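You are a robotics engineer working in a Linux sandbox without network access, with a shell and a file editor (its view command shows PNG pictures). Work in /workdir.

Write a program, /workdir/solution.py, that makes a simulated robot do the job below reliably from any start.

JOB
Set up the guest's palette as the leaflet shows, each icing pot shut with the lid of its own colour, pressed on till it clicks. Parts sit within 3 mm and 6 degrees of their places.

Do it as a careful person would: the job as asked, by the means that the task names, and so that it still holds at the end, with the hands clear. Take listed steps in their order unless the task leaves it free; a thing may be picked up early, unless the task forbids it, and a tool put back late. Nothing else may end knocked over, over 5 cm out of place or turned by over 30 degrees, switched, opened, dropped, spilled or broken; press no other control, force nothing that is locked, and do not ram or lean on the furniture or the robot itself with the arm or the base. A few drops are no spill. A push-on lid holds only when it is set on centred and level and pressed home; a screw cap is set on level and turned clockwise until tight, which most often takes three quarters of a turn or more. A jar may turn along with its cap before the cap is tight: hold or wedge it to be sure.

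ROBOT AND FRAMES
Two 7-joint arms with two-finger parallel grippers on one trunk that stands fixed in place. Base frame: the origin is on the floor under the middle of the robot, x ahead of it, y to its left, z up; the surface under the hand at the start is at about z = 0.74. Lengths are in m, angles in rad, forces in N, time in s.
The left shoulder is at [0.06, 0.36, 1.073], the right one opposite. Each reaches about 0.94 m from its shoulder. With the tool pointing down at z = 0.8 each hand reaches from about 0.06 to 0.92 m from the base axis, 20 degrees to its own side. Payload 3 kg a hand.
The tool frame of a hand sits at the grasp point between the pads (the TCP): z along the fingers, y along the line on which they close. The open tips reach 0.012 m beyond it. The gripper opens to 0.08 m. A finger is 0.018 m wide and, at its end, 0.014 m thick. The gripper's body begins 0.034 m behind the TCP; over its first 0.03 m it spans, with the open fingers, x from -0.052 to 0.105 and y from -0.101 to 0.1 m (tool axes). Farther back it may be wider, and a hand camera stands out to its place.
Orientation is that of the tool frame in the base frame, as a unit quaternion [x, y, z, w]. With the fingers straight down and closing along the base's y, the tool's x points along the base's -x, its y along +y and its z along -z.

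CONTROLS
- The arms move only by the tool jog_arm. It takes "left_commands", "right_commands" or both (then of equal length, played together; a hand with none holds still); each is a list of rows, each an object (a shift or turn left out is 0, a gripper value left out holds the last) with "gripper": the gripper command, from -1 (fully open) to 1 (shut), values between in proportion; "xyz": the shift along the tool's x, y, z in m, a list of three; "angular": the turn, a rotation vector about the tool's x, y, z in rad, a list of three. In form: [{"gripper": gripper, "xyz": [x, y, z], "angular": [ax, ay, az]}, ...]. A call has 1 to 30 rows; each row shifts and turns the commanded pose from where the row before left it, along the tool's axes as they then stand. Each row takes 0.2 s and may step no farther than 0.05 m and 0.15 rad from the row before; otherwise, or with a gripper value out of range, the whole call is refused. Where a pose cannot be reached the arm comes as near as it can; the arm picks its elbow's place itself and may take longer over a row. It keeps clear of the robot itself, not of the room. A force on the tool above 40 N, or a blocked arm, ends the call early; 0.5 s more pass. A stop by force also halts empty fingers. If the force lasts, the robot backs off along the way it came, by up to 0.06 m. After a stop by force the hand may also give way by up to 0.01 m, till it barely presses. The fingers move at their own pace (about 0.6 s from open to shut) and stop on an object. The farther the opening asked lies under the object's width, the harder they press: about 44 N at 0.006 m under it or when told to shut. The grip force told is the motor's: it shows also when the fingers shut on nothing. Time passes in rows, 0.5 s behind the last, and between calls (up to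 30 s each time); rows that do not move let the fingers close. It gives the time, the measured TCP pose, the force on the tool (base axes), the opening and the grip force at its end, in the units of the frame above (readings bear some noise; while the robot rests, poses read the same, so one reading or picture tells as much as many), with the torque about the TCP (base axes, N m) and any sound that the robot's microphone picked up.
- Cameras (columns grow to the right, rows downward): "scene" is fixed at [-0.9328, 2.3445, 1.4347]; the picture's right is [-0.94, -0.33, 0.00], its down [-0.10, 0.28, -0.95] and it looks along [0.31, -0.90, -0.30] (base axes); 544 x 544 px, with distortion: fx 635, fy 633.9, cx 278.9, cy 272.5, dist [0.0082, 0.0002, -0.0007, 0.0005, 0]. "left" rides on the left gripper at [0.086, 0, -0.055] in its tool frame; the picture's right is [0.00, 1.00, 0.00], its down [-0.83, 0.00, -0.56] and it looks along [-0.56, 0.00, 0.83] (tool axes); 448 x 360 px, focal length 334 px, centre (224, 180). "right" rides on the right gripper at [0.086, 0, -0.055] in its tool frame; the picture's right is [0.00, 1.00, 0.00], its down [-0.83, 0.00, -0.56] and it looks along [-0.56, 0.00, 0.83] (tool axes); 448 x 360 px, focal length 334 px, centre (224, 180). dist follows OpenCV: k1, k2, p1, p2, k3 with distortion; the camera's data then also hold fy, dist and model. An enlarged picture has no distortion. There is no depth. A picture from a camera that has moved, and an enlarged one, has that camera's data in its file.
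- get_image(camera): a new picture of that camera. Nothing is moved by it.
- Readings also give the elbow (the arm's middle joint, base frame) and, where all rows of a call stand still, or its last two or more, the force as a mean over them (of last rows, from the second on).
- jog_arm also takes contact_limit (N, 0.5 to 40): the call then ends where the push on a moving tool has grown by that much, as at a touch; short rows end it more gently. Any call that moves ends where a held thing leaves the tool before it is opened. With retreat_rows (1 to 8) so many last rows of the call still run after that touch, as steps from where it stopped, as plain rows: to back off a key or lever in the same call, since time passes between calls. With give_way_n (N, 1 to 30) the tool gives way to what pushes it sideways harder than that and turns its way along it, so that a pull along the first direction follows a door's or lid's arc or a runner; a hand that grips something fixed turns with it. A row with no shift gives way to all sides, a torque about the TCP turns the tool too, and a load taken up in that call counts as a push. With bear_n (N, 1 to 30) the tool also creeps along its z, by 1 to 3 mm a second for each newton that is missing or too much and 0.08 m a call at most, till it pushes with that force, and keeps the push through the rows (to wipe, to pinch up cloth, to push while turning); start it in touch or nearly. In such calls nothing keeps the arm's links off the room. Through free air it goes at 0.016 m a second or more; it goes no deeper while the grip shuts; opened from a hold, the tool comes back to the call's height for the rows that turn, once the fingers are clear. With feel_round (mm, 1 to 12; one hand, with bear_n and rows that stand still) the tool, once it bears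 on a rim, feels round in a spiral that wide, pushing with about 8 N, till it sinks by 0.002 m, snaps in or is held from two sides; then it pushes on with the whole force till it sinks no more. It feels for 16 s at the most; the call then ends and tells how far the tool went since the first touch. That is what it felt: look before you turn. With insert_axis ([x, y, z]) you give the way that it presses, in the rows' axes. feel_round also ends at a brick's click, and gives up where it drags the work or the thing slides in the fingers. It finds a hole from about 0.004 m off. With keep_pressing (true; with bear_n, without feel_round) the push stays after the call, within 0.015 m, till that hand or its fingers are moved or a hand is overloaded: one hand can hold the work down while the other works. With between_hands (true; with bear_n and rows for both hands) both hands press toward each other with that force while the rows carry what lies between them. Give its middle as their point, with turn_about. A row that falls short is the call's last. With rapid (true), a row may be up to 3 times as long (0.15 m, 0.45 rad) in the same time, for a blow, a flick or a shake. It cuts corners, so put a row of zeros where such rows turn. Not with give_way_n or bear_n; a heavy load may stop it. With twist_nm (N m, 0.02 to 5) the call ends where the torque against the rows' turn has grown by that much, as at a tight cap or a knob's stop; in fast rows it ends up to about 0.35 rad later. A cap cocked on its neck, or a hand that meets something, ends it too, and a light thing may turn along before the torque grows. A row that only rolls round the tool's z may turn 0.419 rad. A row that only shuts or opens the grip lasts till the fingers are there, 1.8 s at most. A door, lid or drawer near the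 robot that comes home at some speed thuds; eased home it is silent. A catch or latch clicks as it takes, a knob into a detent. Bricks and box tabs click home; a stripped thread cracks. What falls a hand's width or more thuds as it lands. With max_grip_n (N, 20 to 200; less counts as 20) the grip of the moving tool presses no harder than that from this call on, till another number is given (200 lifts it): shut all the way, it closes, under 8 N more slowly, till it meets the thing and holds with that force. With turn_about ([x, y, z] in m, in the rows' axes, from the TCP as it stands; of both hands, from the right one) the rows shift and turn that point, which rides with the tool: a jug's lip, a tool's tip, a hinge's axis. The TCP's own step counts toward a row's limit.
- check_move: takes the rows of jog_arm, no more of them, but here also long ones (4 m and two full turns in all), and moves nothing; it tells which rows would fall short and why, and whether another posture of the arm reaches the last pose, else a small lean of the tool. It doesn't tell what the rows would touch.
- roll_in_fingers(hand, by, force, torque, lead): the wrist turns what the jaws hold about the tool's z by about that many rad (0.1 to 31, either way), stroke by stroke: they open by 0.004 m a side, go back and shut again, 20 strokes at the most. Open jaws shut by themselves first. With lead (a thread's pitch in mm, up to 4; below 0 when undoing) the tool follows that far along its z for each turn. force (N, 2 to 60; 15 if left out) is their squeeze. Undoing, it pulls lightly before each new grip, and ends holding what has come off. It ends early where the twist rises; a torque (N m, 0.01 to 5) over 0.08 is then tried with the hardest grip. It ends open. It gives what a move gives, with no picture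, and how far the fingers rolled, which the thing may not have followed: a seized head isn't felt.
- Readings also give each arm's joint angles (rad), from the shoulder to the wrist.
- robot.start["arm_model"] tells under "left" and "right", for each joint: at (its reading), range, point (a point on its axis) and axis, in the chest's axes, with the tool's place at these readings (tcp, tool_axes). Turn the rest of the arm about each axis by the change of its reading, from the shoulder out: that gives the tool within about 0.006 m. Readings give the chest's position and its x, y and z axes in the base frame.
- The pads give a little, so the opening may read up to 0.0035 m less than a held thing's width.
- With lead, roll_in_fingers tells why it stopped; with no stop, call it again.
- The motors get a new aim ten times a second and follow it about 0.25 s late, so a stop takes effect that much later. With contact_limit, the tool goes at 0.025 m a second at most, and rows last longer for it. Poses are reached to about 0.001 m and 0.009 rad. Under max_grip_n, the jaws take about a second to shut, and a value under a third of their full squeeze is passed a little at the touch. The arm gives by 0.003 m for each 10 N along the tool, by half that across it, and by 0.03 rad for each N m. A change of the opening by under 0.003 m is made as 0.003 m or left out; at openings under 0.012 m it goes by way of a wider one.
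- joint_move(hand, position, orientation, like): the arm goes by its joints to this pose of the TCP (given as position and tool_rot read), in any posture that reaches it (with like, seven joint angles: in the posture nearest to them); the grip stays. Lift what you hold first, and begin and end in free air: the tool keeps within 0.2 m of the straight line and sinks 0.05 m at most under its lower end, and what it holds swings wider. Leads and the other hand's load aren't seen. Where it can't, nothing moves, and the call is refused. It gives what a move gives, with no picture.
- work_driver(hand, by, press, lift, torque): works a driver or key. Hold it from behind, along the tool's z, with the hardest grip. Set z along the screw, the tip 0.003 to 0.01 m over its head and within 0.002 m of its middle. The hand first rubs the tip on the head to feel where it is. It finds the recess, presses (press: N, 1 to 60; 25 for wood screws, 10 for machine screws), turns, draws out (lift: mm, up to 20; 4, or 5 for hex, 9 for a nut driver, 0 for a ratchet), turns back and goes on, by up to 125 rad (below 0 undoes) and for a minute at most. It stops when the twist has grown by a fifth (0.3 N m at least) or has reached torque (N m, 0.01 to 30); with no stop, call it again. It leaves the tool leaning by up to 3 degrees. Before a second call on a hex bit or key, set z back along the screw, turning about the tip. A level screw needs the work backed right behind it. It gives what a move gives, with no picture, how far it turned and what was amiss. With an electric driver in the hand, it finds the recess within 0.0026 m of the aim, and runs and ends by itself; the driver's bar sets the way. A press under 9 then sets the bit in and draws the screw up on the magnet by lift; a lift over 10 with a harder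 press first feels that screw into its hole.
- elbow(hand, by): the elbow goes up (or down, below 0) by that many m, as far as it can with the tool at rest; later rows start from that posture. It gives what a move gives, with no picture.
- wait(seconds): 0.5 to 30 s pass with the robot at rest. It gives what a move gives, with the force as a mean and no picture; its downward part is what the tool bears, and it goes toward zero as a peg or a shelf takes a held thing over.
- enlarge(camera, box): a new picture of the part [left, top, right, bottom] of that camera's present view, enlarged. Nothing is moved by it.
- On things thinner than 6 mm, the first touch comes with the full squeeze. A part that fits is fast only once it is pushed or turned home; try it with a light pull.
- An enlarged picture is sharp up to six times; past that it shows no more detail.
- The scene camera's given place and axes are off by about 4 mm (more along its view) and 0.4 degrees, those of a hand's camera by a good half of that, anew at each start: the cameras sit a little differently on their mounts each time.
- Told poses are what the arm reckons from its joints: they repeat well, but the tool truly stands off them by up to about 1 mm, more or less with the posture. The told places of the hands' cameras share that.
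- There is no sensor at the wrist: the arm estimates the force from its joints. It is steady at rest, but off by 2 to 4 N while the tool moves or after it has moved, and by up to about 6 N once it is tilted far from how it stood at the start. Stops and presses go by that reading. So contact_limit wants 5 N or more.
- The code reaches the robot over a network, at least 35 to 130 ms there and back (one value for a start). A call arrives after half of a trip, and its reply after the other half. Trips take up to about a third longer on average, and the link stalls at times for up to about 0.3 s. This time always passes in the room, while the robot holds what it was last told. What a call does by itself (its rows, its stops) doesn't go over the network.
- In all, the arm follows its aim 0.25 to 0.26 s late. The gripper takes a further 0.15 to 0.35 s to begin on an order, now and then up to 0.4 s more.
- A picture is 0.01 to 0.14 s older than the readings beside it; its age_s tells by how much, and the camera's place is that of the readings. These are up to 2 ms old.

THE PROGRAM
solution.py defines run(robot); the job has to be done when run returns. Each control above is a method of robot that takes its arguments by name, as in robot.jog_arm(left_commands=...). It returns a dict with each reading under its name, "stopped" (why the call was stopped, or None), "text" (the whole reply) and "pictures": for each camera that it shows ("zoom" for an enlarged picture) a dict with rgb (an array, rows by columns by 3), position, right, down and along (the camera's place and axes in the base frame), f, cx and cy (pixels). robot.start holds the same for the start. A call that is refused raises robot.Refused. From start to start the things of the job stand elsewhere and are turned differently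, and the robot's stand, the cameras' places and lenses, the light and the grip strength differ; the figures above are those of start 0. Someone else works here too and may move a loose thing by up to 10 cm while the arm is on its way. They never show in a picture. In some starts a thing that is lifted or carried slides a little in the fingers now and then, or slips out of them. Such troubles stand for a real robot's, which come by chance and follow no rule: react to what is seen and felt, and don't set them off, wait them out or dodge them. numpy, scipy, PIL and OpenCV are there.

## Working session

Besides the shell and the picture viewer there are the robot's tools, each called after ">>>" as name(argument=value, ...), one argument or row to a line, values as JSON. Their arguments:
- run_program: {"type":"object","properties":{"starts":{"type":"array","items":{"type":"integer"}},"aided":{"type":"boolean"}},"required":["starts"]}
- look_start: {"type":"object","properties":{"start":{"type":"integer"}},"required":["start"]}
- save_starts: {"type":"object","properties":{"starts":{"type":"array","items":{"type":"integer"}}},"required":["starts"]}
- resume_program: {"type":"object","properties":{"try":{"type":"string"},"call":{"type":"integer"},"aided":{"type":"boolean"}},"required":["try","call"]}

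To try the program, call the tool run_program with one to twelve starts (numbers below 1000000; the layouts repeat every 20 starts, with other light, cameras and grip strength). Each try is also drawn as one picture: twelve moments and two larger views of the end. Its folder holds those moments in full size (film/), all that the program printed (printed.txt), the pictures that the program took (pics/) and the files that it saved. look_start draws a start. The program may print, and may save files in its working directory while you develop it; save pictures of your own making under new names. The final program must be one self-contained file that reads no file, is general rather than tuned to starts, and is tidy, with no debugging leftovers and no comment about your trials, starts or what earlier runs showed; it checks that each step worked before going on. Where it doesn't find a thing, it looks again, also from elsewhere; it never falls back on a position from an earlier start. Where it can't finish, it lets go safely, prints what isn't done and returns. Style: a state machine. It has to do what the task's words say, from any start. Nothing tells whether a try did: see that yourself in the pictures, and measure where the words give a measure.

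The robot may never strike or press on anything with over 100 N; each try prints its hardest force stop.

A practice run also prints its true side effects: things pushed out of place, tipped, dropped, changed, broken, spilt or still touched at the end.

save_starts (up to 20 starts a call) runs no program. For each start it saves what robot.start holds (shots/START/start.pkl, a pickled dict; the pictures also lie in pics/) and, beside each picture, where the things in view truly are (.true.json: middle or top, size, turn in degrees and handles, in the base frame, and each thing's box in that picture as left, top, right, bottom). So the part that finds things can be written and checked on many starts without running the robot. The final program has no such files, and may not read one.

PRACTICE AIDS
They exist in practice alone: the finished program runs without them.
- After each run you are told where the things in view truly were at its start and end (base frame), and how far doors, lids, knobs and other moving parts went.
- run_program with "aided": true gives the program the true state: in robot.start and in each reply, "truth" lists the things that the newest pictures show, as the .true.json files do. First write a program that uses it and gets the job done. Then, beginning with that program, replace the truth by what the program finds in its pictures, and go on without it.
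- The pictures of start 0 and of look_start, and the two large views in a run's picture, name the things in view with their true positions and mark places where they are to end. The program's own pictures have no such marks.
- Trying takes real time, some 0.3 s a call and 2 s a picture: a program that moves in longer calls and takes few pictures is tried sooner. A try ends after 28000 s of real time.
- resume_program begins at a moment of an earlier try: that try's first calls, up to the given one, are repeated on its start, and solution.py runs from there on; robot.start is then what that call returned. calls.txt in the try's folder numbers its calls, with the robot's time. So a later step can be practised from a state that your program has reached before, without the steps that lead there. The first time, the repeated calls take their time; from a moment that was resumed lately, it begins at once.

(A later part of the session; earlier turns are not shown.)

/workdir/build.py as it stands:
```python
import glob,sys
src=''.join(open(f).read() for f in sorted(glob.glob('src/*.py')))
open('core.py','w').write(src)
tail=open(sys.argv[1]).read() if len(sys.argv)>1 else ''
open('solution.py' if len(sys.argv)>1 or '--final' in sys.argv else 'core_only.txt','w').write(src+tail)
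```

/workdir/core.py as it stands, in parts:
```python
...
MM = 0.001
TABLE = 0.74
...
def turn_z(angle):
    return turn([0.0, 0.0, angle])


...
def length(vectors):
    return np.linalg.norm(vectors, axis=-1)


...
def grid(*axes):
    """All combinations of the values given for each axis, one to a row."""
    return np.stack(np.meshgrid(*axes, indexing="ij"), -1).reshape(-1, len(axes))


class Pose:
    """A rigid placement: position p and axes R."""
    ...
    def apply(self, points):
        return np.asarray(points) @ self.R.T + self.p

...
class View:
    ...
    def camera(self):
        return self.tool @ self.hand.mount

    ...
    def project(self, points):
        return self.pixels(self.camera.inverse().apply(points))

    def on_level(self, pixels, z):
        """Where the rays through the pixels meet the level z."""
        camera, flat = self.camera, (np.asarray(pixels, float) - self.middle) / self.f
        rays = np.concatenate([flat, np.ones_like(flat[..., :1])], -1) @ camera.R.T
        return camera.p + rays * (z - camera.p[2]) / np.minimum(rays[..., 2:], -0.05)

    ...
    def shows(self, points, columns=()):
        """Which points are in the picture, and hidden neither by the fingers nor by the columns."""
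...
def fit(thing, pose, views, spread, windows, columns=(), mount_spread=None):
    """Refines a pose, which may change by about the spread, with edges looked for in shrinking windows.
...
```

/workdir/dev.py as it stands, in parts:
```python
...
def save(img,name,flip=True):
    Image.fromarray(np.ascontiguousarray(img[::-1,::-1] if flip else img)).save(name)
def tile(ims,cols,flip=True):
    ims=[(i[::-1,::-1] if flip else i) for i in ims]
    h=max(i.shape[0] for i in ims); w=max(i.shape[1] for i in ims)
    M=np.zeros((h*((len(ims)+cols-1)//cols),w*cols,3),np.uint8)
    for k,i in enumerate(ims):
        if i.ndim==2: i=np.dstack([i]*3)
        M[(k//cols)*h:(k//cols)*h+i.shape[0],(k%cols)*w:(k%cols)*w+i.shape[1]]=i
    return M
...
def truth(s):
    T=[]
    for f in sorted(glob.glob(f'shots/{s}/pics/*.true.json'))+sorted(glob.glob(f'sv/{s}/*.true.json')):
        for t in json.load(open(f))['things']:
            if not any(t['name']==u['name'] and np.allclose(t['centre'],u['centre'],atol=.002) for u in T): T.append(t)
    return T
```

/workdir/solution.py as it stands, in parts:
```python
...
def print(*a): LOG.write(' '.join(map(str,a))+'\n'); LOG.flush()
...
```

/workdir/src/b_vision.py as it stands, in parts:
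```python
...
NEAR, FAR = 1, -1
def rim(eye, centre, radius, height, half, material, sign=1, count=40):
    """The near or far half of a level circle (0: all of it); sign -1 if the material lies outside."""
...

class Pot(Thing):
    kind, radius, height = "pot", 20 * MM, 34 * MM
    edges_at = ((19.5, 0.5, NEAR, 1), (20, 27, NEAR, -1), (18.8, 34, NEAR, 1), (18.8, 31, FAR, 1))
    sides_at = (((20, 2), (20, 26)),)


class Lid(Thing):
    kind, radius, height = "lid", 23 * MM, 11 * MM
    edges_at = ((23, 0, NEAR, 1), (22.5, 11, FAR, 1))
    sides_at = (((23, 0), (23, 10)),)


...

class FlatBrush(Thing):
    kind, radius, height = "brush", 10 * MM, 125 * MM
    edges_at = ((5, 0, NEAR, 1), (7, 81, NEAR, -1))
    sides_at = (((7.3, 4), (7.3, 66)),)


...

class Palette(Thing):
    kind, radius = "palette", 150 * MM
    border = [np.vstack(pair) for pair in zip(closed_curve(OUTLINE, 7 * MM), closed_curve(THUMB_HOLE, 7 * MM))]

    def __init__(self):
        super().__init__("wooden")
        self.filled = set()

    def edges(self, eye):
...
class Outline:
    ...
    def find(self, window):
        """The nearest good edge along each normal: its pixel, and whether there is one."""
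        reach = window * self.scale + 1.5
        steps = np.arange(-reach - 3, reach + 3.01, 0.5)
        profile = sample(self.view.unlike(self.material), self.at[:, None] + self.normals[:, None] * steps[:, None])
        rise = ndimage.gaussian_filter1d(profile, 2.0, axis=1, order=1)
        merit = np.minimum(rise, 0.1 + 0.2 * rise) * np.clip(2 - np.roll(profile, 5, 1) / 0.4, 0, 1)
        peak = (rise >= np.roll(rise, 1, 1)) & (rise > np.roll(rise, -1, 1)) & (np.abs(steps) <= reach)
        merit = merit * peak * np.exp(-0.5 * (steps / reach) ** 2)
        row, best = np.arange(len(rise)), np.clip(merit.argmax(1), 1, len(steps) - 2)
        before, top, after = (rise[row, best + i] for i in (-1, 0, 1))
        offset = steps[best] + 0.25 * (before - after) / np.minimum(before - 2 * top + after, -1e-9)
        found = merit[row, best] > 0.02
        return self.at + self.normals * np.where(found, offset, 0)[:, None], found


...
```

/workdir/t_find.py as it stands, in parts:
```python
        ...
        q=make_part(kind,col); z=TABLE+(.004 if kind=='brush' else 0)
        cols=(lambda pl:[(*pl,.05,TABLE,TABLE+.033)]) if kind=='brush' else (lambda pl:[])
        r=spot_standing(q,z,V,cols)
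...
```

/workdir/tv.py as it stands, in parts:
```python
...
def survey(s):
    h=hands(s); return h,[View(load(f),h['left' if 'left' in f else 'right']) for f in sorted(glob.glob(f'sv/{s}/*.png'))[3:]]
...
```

View /workdir/v/a.png

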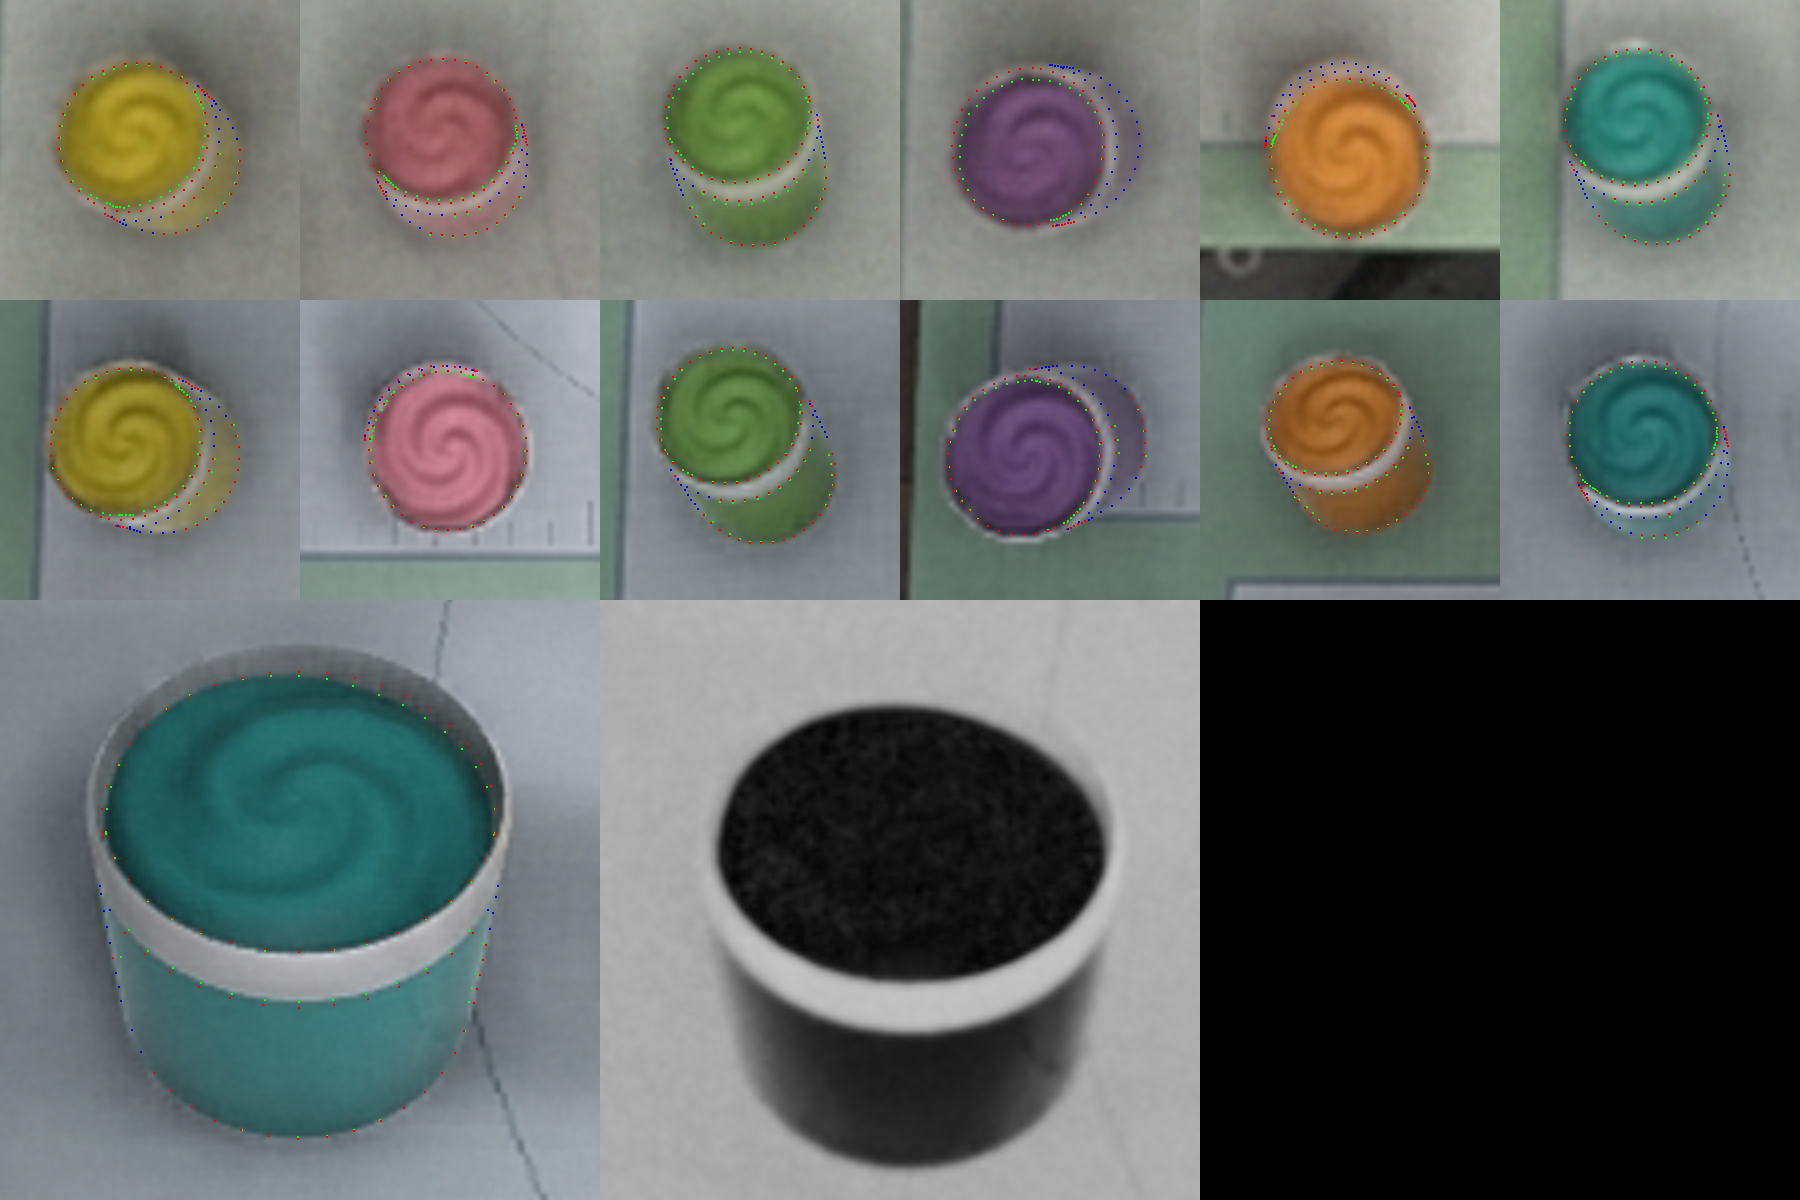

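```bash
cd /workdir && python - <<'E'
s=open('src/b_vision.py').read()
a=s.index('class Pot(Thing)'); b=s.index('class Lid(Thing)')
s=s[:a]+'''class Pot(Thing):
    kind, radius, height = "pot", 20 * MM, 34 * MM
    edges_at = ((18.6, 34, NEAR, 1), (18.5, 30.5, FAR, 1), (20, 27, NEAR, -1), (19.5, 0.5, NEAR, 1))
    sides_at = (((19.8, 2), (19.8, 20)),)

    def edges(self, eye):
        """Seen from steeply above, the glossy wall mirrors the table, and only the icing shows its colour."""
        return super().edges(eye)[:None if length(eye[:2]) > 0.55 * eye[2] else 2]


'''+s[b:]
a=s.index('class FlatBrush(Thing)'); b=s.index('class Palette(Thing)')
s=s[:a]+'''class Brush(Thing):
    kind = "brush"
    sunk = 0.0          # how deep it stands in a hole

    def edges(self, eye):
        edges = super().edges(eye)
        if self.holder:
            return edges
        edges.append(rim(eye, np.zeros(2), self.sides_at[0][0][0] * MM, self.sunk, NEAR, self.colour))
        return [(*[column[edge[0][:, 2] >= self.sunk] for column in edge[:3]], edge[3]) for edge in edges]


class FlatBrush(Brush):
    """Its blade lies along its x."""

    radius, height = 10 * MM, 125 * MM
    edges_at = ((5, 0, NEAR, 1),)
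    sides_at = (((7.3, 4), (7.3, 66)),)

    def edges(self, eye):
        *ferrule, colour = rim(eye, np.zeros(2), 7.3 * MM, 81 * MM, NEAR, self.colour, -1)
        return super().edges(eye) + [(*[column * [1, 0.55, 1] for column in ferrule], colour)] * bool(self.holder)


class RoundBrush(Brush):
    radius, height = 6 * MM, 138 * MM
    edges_at = ((4, 0, NEAR, 1), (4.1, 98, NEAR, -1))
    sides_at = (((5.9, 4), (5.9, 72)), ((5.9, 72), (4.1, 98)))


'''+s[b:]
s=s.replace('sunk = 0.0          # how deep it stands in a hole','sunk = 29 * MM      # how deep it stands in the block or its socket')
s=s.replace('np.clip(2 - np.roll(profile, 5, 1) / 0.4, 0, 1)','np.clip(2.2 - np.roll(profile, 5, 1) / 0.4, 0, 1)')
open('src/b_vision.py','w').write(s)
s=open('t_find.py').read()
s=s.replace("cols=(lambda pl:[(*pl,.05,TABLE,TABLE+.033)]) if kind=='brush' else (lambda pl:[])","cols=lambda pl:[]")
open('t_find.py','w').write(s)
E
python build.py; (python t_find.py 0 1 2 3 4 5 6 7 8 9 > o1.txt 2>&1 &  sleep 2; python t_find.py 10 11 12 13 14 15 16 17 18 19 > o2.txt 2>&1; wait); cat o1.txt o2.txt | cut -d'|' -f2
```

```text
 0.5/94 0.2/100 0.9/100 0.6/100 0.7/84 0.8/100 ?/94 0.9/86 1.0/100 0.9/100 0.4/98 0.3/100 0.5/83 0.4/74 1.5/99 0.5/79 20s
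 0.7/99 0.9/90 0.5/100 0.2/98 1.0/92 0.2/99 ?/91 1.5/88 2.1/82 0.9/100 0.4/89 0.8/100 0.4/74 0.4/64 1.0/96 1.1/77 20s
 0.8/100 0.6/100 0.5/100 0.7/93 0.2/100 1.5/91 1.0/99 ?/100 0.8/100 ?/100 ?/100 0.9/100 0.6/26 0.7/76 1.0/99 1.3/86 19s
 0.8/100 1.2/100 1.1/89 0.9/100 1.3/100 1.8/81 ?/97 0.5/100 1.3/89 0.6/100 1.0/100 1.0/100 0.4/68 0.6/78 1.5/98 0.9/77 20s
 1.1/100 ?/100 0.5/92 1.2/100 0.5/90 0.3/100 0.7/100 1.0/100 1.0/99 ?/100 0.7/99 0.7/96 0.5/70 0.7/70 1.3/90 1.6/77 19s
 0.8/90 0.4/100 0.7/100 0.6/89 1.5/91 1.7/87 ?/100 0.5/100 0.3/91 1.1/96 1.0/97 0.3/100 0.7/39 1.0/66 0.9/97 1.0/77 14s
 1.2/100 0.9/98 0.5/100 0.5/99 1.1/83 1.0/100 ?/100 0.7/94 0.8/100 0.7/92 0.2/99 0.4/100 0.7/72 0.7/90 1.5/98 1.8/79 19s
 0.9/100 0.9/100 0.6/100 0.0/84 0.8/100 1.8/100 ?/88 0.4/99 0.9/100 1.0/100 0.6/100 0.4/100 0.8/99 0.4/75 0.9/93 1.0/82 21s
 0.6/87 0.3/100 0.6/98 0.6/89 0.3/100 0.7/98 ?/99 0.9/84 1.4/100 1.2/97 0.6/100 1.6/100 0.2/50 0.4/68 1.3/95 1.7/63 18s
 1.1/89 1.2/100 0.8/100 0.3/82 0.8/100 1.7/100 1.1/93 ?/87 0.4/79 0.8/97 ?/97 0.2/100 2.2/74 ?/78 0.8/95 1.5/63 18s
 0.6/100 0.6/91 0.4/100 0.3/100 0.8/83 0.2/100 0.8/100 0.6/100 ?/92 0.2/97 ?/100 ?/100 0.6/100 0.7/70 1.3/100 1.2/81 20s
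 0.3/100 0.4/100 0.4/93 0.0/100 1.1/92 1.5/84 ?/100 1.0/100 0.9/94 1.1/99 0.2/97 0.6/91 0.8/99 0.4/67 1.3/100 1.3/83 20s
 0.2/100 1.1/100 0.2/100 0.6/100 0.4/100 0.6/91 ?/100 1.3/88 ?/100 1.1/100 0.7/100 1.1/100 0.6/54 0.3/70 2.1/95 1.1/77 19s
 0.4/100 0.2/91 0.4/100 0.7/100 0.6/83 0.6/100 ?/93 1.1/100 0.9/82 0.8/93 1.0/100 0.6/100 0.4/46 0.1/84 1.4/100 1.3/85 20s
 1.2/78 1.6/78 1.5/77 1.6/82 2.2/66 1.2/76 ?/98 0.5/75 1.9/79 1.3/84 2.0/83 0.8/95 1.2/46 1.4/60 1.7/98 1.4/73 21s
 0.4/91 1.0/89 0.6/100 0.9/100 0.7/100 1.0/100 ?/100 1.2/100 0.8/76 0.6/97 1.1/100 1.2/100 0.5/73 0.8/78 1.1/100 0.5/83 19s
 1.0/100 0.6/100 0.5/100 0.9/80 0.7/89 1.0/87 ?/100 0.4/99 1.4/77 1.2/98 1.3/100 1.0/100 0.3/5 0.2/75 3.0/94 1.3/80 19s
 0.7/100 0.7/79 0.5/89 1.2/100 0.5/94 0.8/91 0.3/83 0.5/97 1.5/73 0.7/85 ?/95 0.5/95 1.3/94 0.2/67 1.0/97 0.6/77 20s
 1.4/100 1.4/100 1.2/100 0.7/93 0.7/89 0.4/92 ?/100 0.6/100 0.4/78 1.8/83 0.2/100 1.7/100 0.4/82 1.0/68 0.9/95 0.9/77 20s
 0.6/95 0.7/100 0.2/100 0.2/93 1.3/85 0.5/100 ?/99 0.9/100 1.8/84 0.9/100 0.9/100 1.2/98 0.3/39 0.4/85 2.3/100 1.9/87 17s
```

```bash
cd /workdir && cat > src/d_stereo.py <<'E'
def raised_points(views):
    """Points above the table that the first view and all the others, taken close by, agree on."""
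    def box(image):
        return cv2.blur(image, (7, 7))

    def standard(image):
        mean = box(image)
        return mean, np.sqrt(np.maximum(box(image * image) - mean * mean, 0))

    def usable(view):
        pixels = grid(np.arange(0, view.size[1], 4), np.arange(0, view.size[0], 4))[:, ::-1]
        ahead = view.camera.apply(np.c_[(pixels - view.middle) / view.f, np.ones(len(pixels))] * 0.3)
        free = view.shows(ahead).reshape(-1, len(range(0, view.size[0], 4))).astype(np.uint8)
        return cv2.resize(cv2.erode(free, np.ones((3, 3))), tuple(view.size), interpolation=cv2.INTER_NEAREST)

    first, size = views[0], tuple(views[0].size)
    mean, contrast = standard(first.light)
    corners = (grid([0.3, 0.7], [0.3, 0.7]) * first.size).astype(np.float32)
    drop = first.camera.p[2] - TABLE
    levels = first.camera.p[2] - 1 / np.linspace(1 / (drop + 0.85), 1 / (drop - 0.29), 150)
    scores = np.ones((len(levels), *first.light.shape), np.float32)
    for other in views[1:]:
        free = usable(other)
        for score, z in zip(scores, levels):
            warp = cv2.getPerspectiveTransform(other.project(first.on_level(corners, z)).astype(np.float32), corners)
            light = cv2.warpPerspective(other.light, warp, size)
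            its_mean, its_contrast = standard(light)
            match = (box(light * first.light) - mean * its_mean) / (contrast * its_contrast + 0.5)
            np.minimum(score, match * cv2.warpPerspective(free, warp, size, flags=cv2.INTER_NEAREST), out=score)
    best, top = scores.argmax(0), scores.max(0)
    scores[np.abs(np.arange(len(levels))[:, None, None] - best) <= 3] = -1
    good = (top > 0.85) & (1 - scores.max(0) > 2 * (1 - top)) & (contrast > 2) & (usable(first) > 0)
    good &= (levels[best] > TABLE + 15 * MM) & (best < len(levels) - 1)
    rows, cols = np.nonzero(good)
    return first.on_level(np.c_[cols, rows], levels[best[good]][:, None])


E
cat > t_st.py <<'E'
from tv import *
import sys,time
ims=[]
for s in map(int,sys.argv[1:]):
    h,V=survey(s); T=truth(s); P=Palette(); tp=[t for t in T if t['name']=='welled palette'][0]
    for side in h:
        vs=[v for v in V if v.hand.side==side]
        fit(P,Pose([*tp['centre'][:2],TABLE],turn_z(np.radians(tp['yaw']))),vs,[.0005,.0005,0,0,0,.01],[5e-3,3e-3,1.5e-3,1e-3],mount_spread=[.003]*3+[.005]*3)
    t=time.time()
    pts=np.vstack([raised_points([V[i+1],V[i],V[i+2]]) for i in (0,3,6,9)]); print(s,len(pts),time.time()-t)
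    im=np.zeros((450,600,3),np.uint8); pts=pts[np.argsort(pts[:,2])]
    col=cv2.applyColorMap(np.clip((pts[:,2]-.75)/.26*255,0,255).astype(np.uint8)[:,None],cv2.COLORMAP_JET)[:,0,::-1]
    def px(P): return np.c_[300-(P[:,1]-tp['centre'][1])*500,400-(P[:,0]-tp['centre'][0]+.2)*500].astype(int)
    for (u,v),c in zip(px(pts),col): cv2.circle(im,(u,v),1,tuple(map(int,c)),-1)
    for t in T: cv2.circle(im,tuple(map(int,px(np.array([t['centre']]))[0])),13,(255,255,255),1)
    ims.append(im)
save(tile(ims,3,False),'v/a.png',False)
E
sleep 240; python t_st.py 0 1 3 6 12 16
```

```text
0 37970 7.670904874801636
1 31638 7.526936054229736
3 38042 7.440877914428711
6 35212 7.534422874450684
12 34388 6.501555442810059
16 36717 7.147234201431274
```

View /workdir/v/a.png

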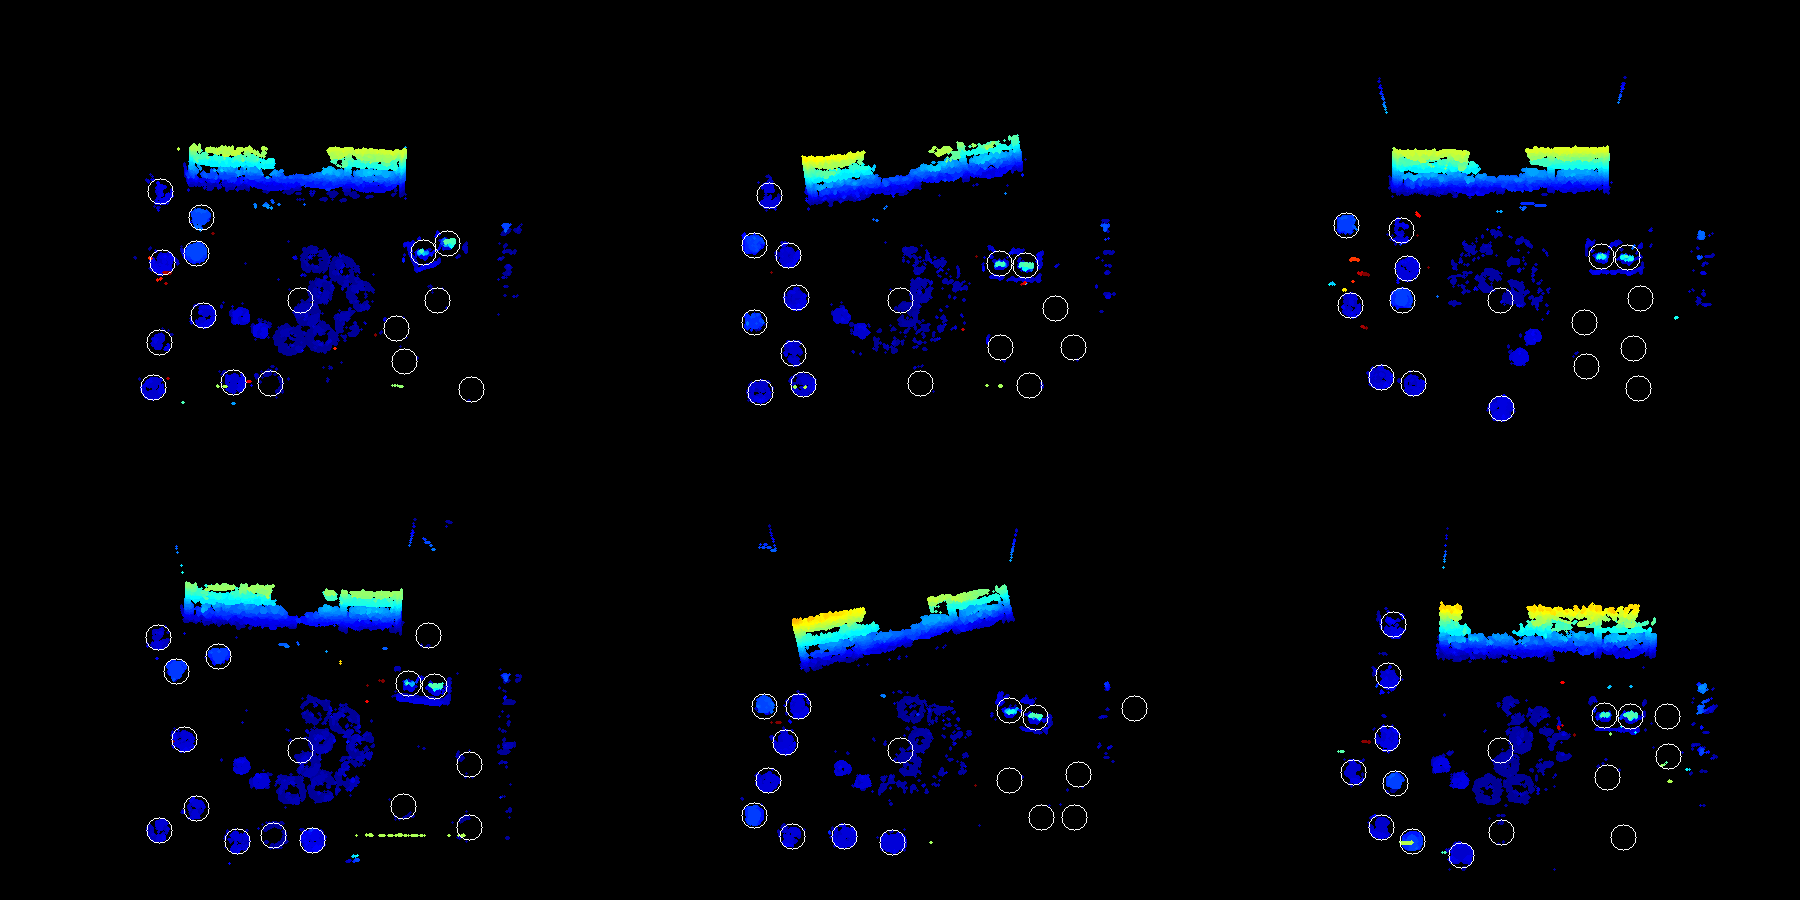

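```bash
cd /workdir && cut -c1-150 runs/007_start0/log.txt | awk 'NR<=16 || (NR>=36 && NR<=66)'; head -12 runs/007_start0/calls.txt | cut -c1-200; tail -2 runs/007_start0/calls.txt | cut -c1-200; ls -l --time-style=full-iso runs/007_start0/pics | sed -n '2p;$p'
```

```text
at [0.489 0.148 0.767] err [-0.2 -0.2 -0.4] F [0.1, -2.2, 1.1] w 0.06 0.2 None [] []
grip [0.489 0.148 0.767] err [-0.2 -0.2 -0.6] F [0.2, -2.0, 0.8] w 0.0389 17.4 None [] []
lift [0.489 0.148 0.83 ] err [-0.2  0.2 -0.6] F [-0.1, -1.7, 0.0] w 0.0389 17.1 None [] []
carry [ 0.4378 -0.0246  0.83  ] err [ 0.  -0.3 -0.5] F [-0.8, -1.9, 0.4] w 0.0389 17.4 None [] []
over [ 0.4378 -0.0246  0.786 ] err [-0.4 -0.6 -0.7] F [0.9, -0.8, 1.6] w 0.0389 17.7 None [] []
down 13 [ 0.4378 -0.0246  0.784 ] err [-0.5 -0.5  0. ] F [0.5, -1.2, 1.8] w 0.0389 17.4 None [] []
down 11 [ 0.4378 -0.0246  0.782 ] err [-0.6 -0.7 -0.8] F [-0.4, -1.2, 0.6] w 0.0389 17.9 None [] []
down 9 [ 0.4378 -0.0246  0.78  ] err [-0.5 -1.  -0.3] F [-0.6, -2.0, 0.5] w 0.0389 18.2 None [] []
down 7 [ 0.4378 -0.0246  0.778 ] err [-0.6 -0.5 -0.6] F [-0.5, -1.3, 0.1] w 0.0389 17.8 None [] []
down 5 [ 0.4378 -0.0246  0.776 ] err [-0.3 -0.5 -0.5] F [-0.6, -1.4, 0.1] w 0.0389 17.3 None [] []
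down 3 [ 0.4378 -0.0246  0.774 ] err [-0.5 -0.7 -0.1] F [-0.1, -1.7, 0.5] w 0.0389 17.8 None [] []
down 1 [ 0.4378 -0.0246  0.772 ] err [-0.4 -0.7 -0.5] F [0.7, -1.6, 0.2] w 0.0389 17.4 None [] []
down -1 [ 0.4378 -0.0246  0.77  ] err [-0.4 -0.8 -0.1] F [-0.5, -0.9, 2.0] w 0.0389 17.3 None [] []
grip [ 0.4378 -0.0246  0.77  ] err [-0.4 -0.8 -0.1] F [-0.2, -0.9, 1.0] w 0.0551 0.1 None [] []
at [0.684 0.153 0.792] err [ 0.  -0.5 -0.3] F [0.2, -2.3, 0.3] w 0.05 0.0 None [] []
grip [0.684 0.153 0.792] err [-0.2 -0.1 -0.6] F [0.4, -2.6, -0.1] w 0.0304 17.1 None [] []
lid [ 0.4378 -0.0246  0.794 ] err [-0.5 -0.4 -0.7] F [-0.4, -1.0, 0.4] w 0.0456 43.7 None [] []
lid [ 0.4378 -0.0246  0.793 ] err [-0.2 -0.5 -0.5] F [0.1, -1.0, 0.2] w 0.0456 43.3 None [] []
lid [ 0.4378 -0.0246  0.792 ] err [-0.5 -0.5 -0.6] F [-1.2, -1.5, -0.1] w 0.0456 43.9 None [] []
lid [ 0.4378 -0.0246  0.791 ] err [-0.3 -0.5 -0.6] F [-0.4, -1.2, 0.4] w 0.0456 44.2 None [] []
lid [ 0.4378 -0.0246  0.79  ] err [-0.4 -0.4 -0.5] F [-0.5, -1.5, 0.8] w 0.0456 44.0 None [] []
lid [ 0.4378 -0.0246  0.789 ] err [-0.3 -0.4 -0.8] F [-1.3, -1.3, 0.5] w 0.0456 44.3 None [] []
lid [ 0.4378 -0.0246  0.788 ] err [-0.5 -0.4 -0.7] F [-1.3, -0.6, 0.3] w 0.0456 43.9 None [] []
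lid [ 0.4378 -0.0246  0.787 ] err [-0.4 -0.4 -1. ] F [-0.9, -0.2, 1.0] w 0.0456 44.0 None [] []
lid [ 0.4378 -0.0246  0.786 ] err [-0.5 -0.4 -0.8] F [-1.1, -1.3, 0.5] w 0.0456 43.4 None [] []
lid [ 0.4378 -0.0246  0.785 ] err [-0.5 -0.4 -0.8] F [-1.1, -0.9, 0.8] w 0.0456 43.7 None [] []
lid [ 0.4378 -0.0246  0.784 ] err [-0.5 -0.3 -0.2] F [-2.2, -1.8, 4.8] w 0.0456 44.2 None [] []
lid [ 0.4378 -0.0246  0.783 ] err [-0.5 -0.3  0.8] F [-2.0, -1.5, 4.3] w 0.0456 44.0 None [] []
lid [ 0.4378 -0.0246  0.782 ] err [-0.3 -0.1  1.7] F [-2.5, -1.8, 6.9] w 0.0456 43.7 None [] []
lid [ 0.4378 -0.0246  0.781 ] err [-0.2  0.   2.7] F [-3.1, -2.5, 9.5] w 0.0456 43.9 None [] []
lid [ 0.4378 -0.0246  0.78  ] err [0.1 0.  3.3] F [-4.2, -1.5, 11.7] w 0.0456 44.0 None [] []
lid [ 0.4378 -0.0246  0.779 ] err [0.2 0.1 4.3] F [-2.7, -2.8, 13.8] w 0.0456 43.6 None [] []
lid [ 0.4378 -0.0246  0.778 ] err [0.2 0.1 5.2] F [-3.5, -1.5, 16.0] w 0.0456 43.1 None [] []
lid [ 0.4378 -0.0246  0.777 ] err [0.3 0.2 6.1] F [-3.9, -3.9, 19.0] w 0.0456 43.4 None [] []
lid [ 0.4378 -0.0246  0.776 ] err [0.3 0.1 6.4] F [-4.9, -3.0, 20.7] w 0.0456 43.9 None ['heard: snap'] ['heard']
grip [ 0.4378 -0.0246  0.776 ] err [0.4 0.1 6.5] F [-0.6, -1.0, 1.2] w 0.0605 0.1 None [] []
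at [ 0.634 -0.339  0.842] err [-0.4 -0.4  0.2] F [0.0, -0.9, 0.2] w 0.0304 0.0 None [] []
grip [ 0.634 -0.339  0.842] err [-0.6 -0.5 -0.3] F [0.1, -1.1, -0.2] w 0.0082 32.1 None [] []
lift [ 0.634 -0.339  0.93 ] err [-0.3 -1.3  0.1] F [-0.9, -0.4, 0.2] w 0.0082 32.3 None [] []
carry [0.4872 0.0717 0.95  ] err [-1.  -1.1 -0.4] F [-2.0, -0.8, -0.3] w 0.0082 32.8 None [] []
over [0.4872 0.0717 0.876 ] err [-0.4 -1.  -0.4] F [-0.7, 0.0, 0.0] w 0.0082 32.0 None [] []
down 32 [0.4872 0.0717 0.874 ] err [-0.6 -1.  -0.7] F [-1.2, -0.2, 0.8] w 0.0082 31.8 None [] []
down 28 [0.4872 0.0717 0.87  ] err [-0.4 -0.8 -0.8] F [-0.5, -0.7, 1.0] w 0.0082 31.6 None [] []
down 24 [0.4872 0.0717 0.866 ] err [-0.2 -0.3  0.1] F [-1.0, -0.4, 2.0] w 0.0082 31.9 None [] []
down 20 [0.4872 0.0717 0.862 ] err [-0.6 -0.4 -0.8] F [-0.7, -1.2, 0.6] w 0.0082 32.4 None [] []
down 16 [0.4872 0.0717 0.858 ] err [-0.5 -0.5 -0.5] F [-1.5, -1.0, 0.9] w 0.0082 31.4 None [] []
down 12 [0.4872 0.0717 0.854 ] err [-0.3 -0.7 -0.5] F [-1.4, -0.7, 0.5] w 0.0082 32.0 None [] []
1 1.8 s jog_arm
2 3.0 s jog_arm
3 4.2 s jog_arm
4 4.3 s get_image
5 5.5 s jog_arm
6 7.5 s jog_arm
7 7.5 s get_image
8 9.0 s jog_arm
9 9.1 s get_image
10 12.1 s jog_arm
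11 12.9 s jog_arm
12 13.1 s get_image
160 151.2 s get_image
161 151.3 s enlarge
-rw-r--r-- 1 agent agent    192 1970-01-01 00:00:00.000000000 +0000 000_left.json
-rw-r--r-- 1 agent agent 208281 1970-01-01 00:00:00.000000000 +0000 185_zoom.png
```

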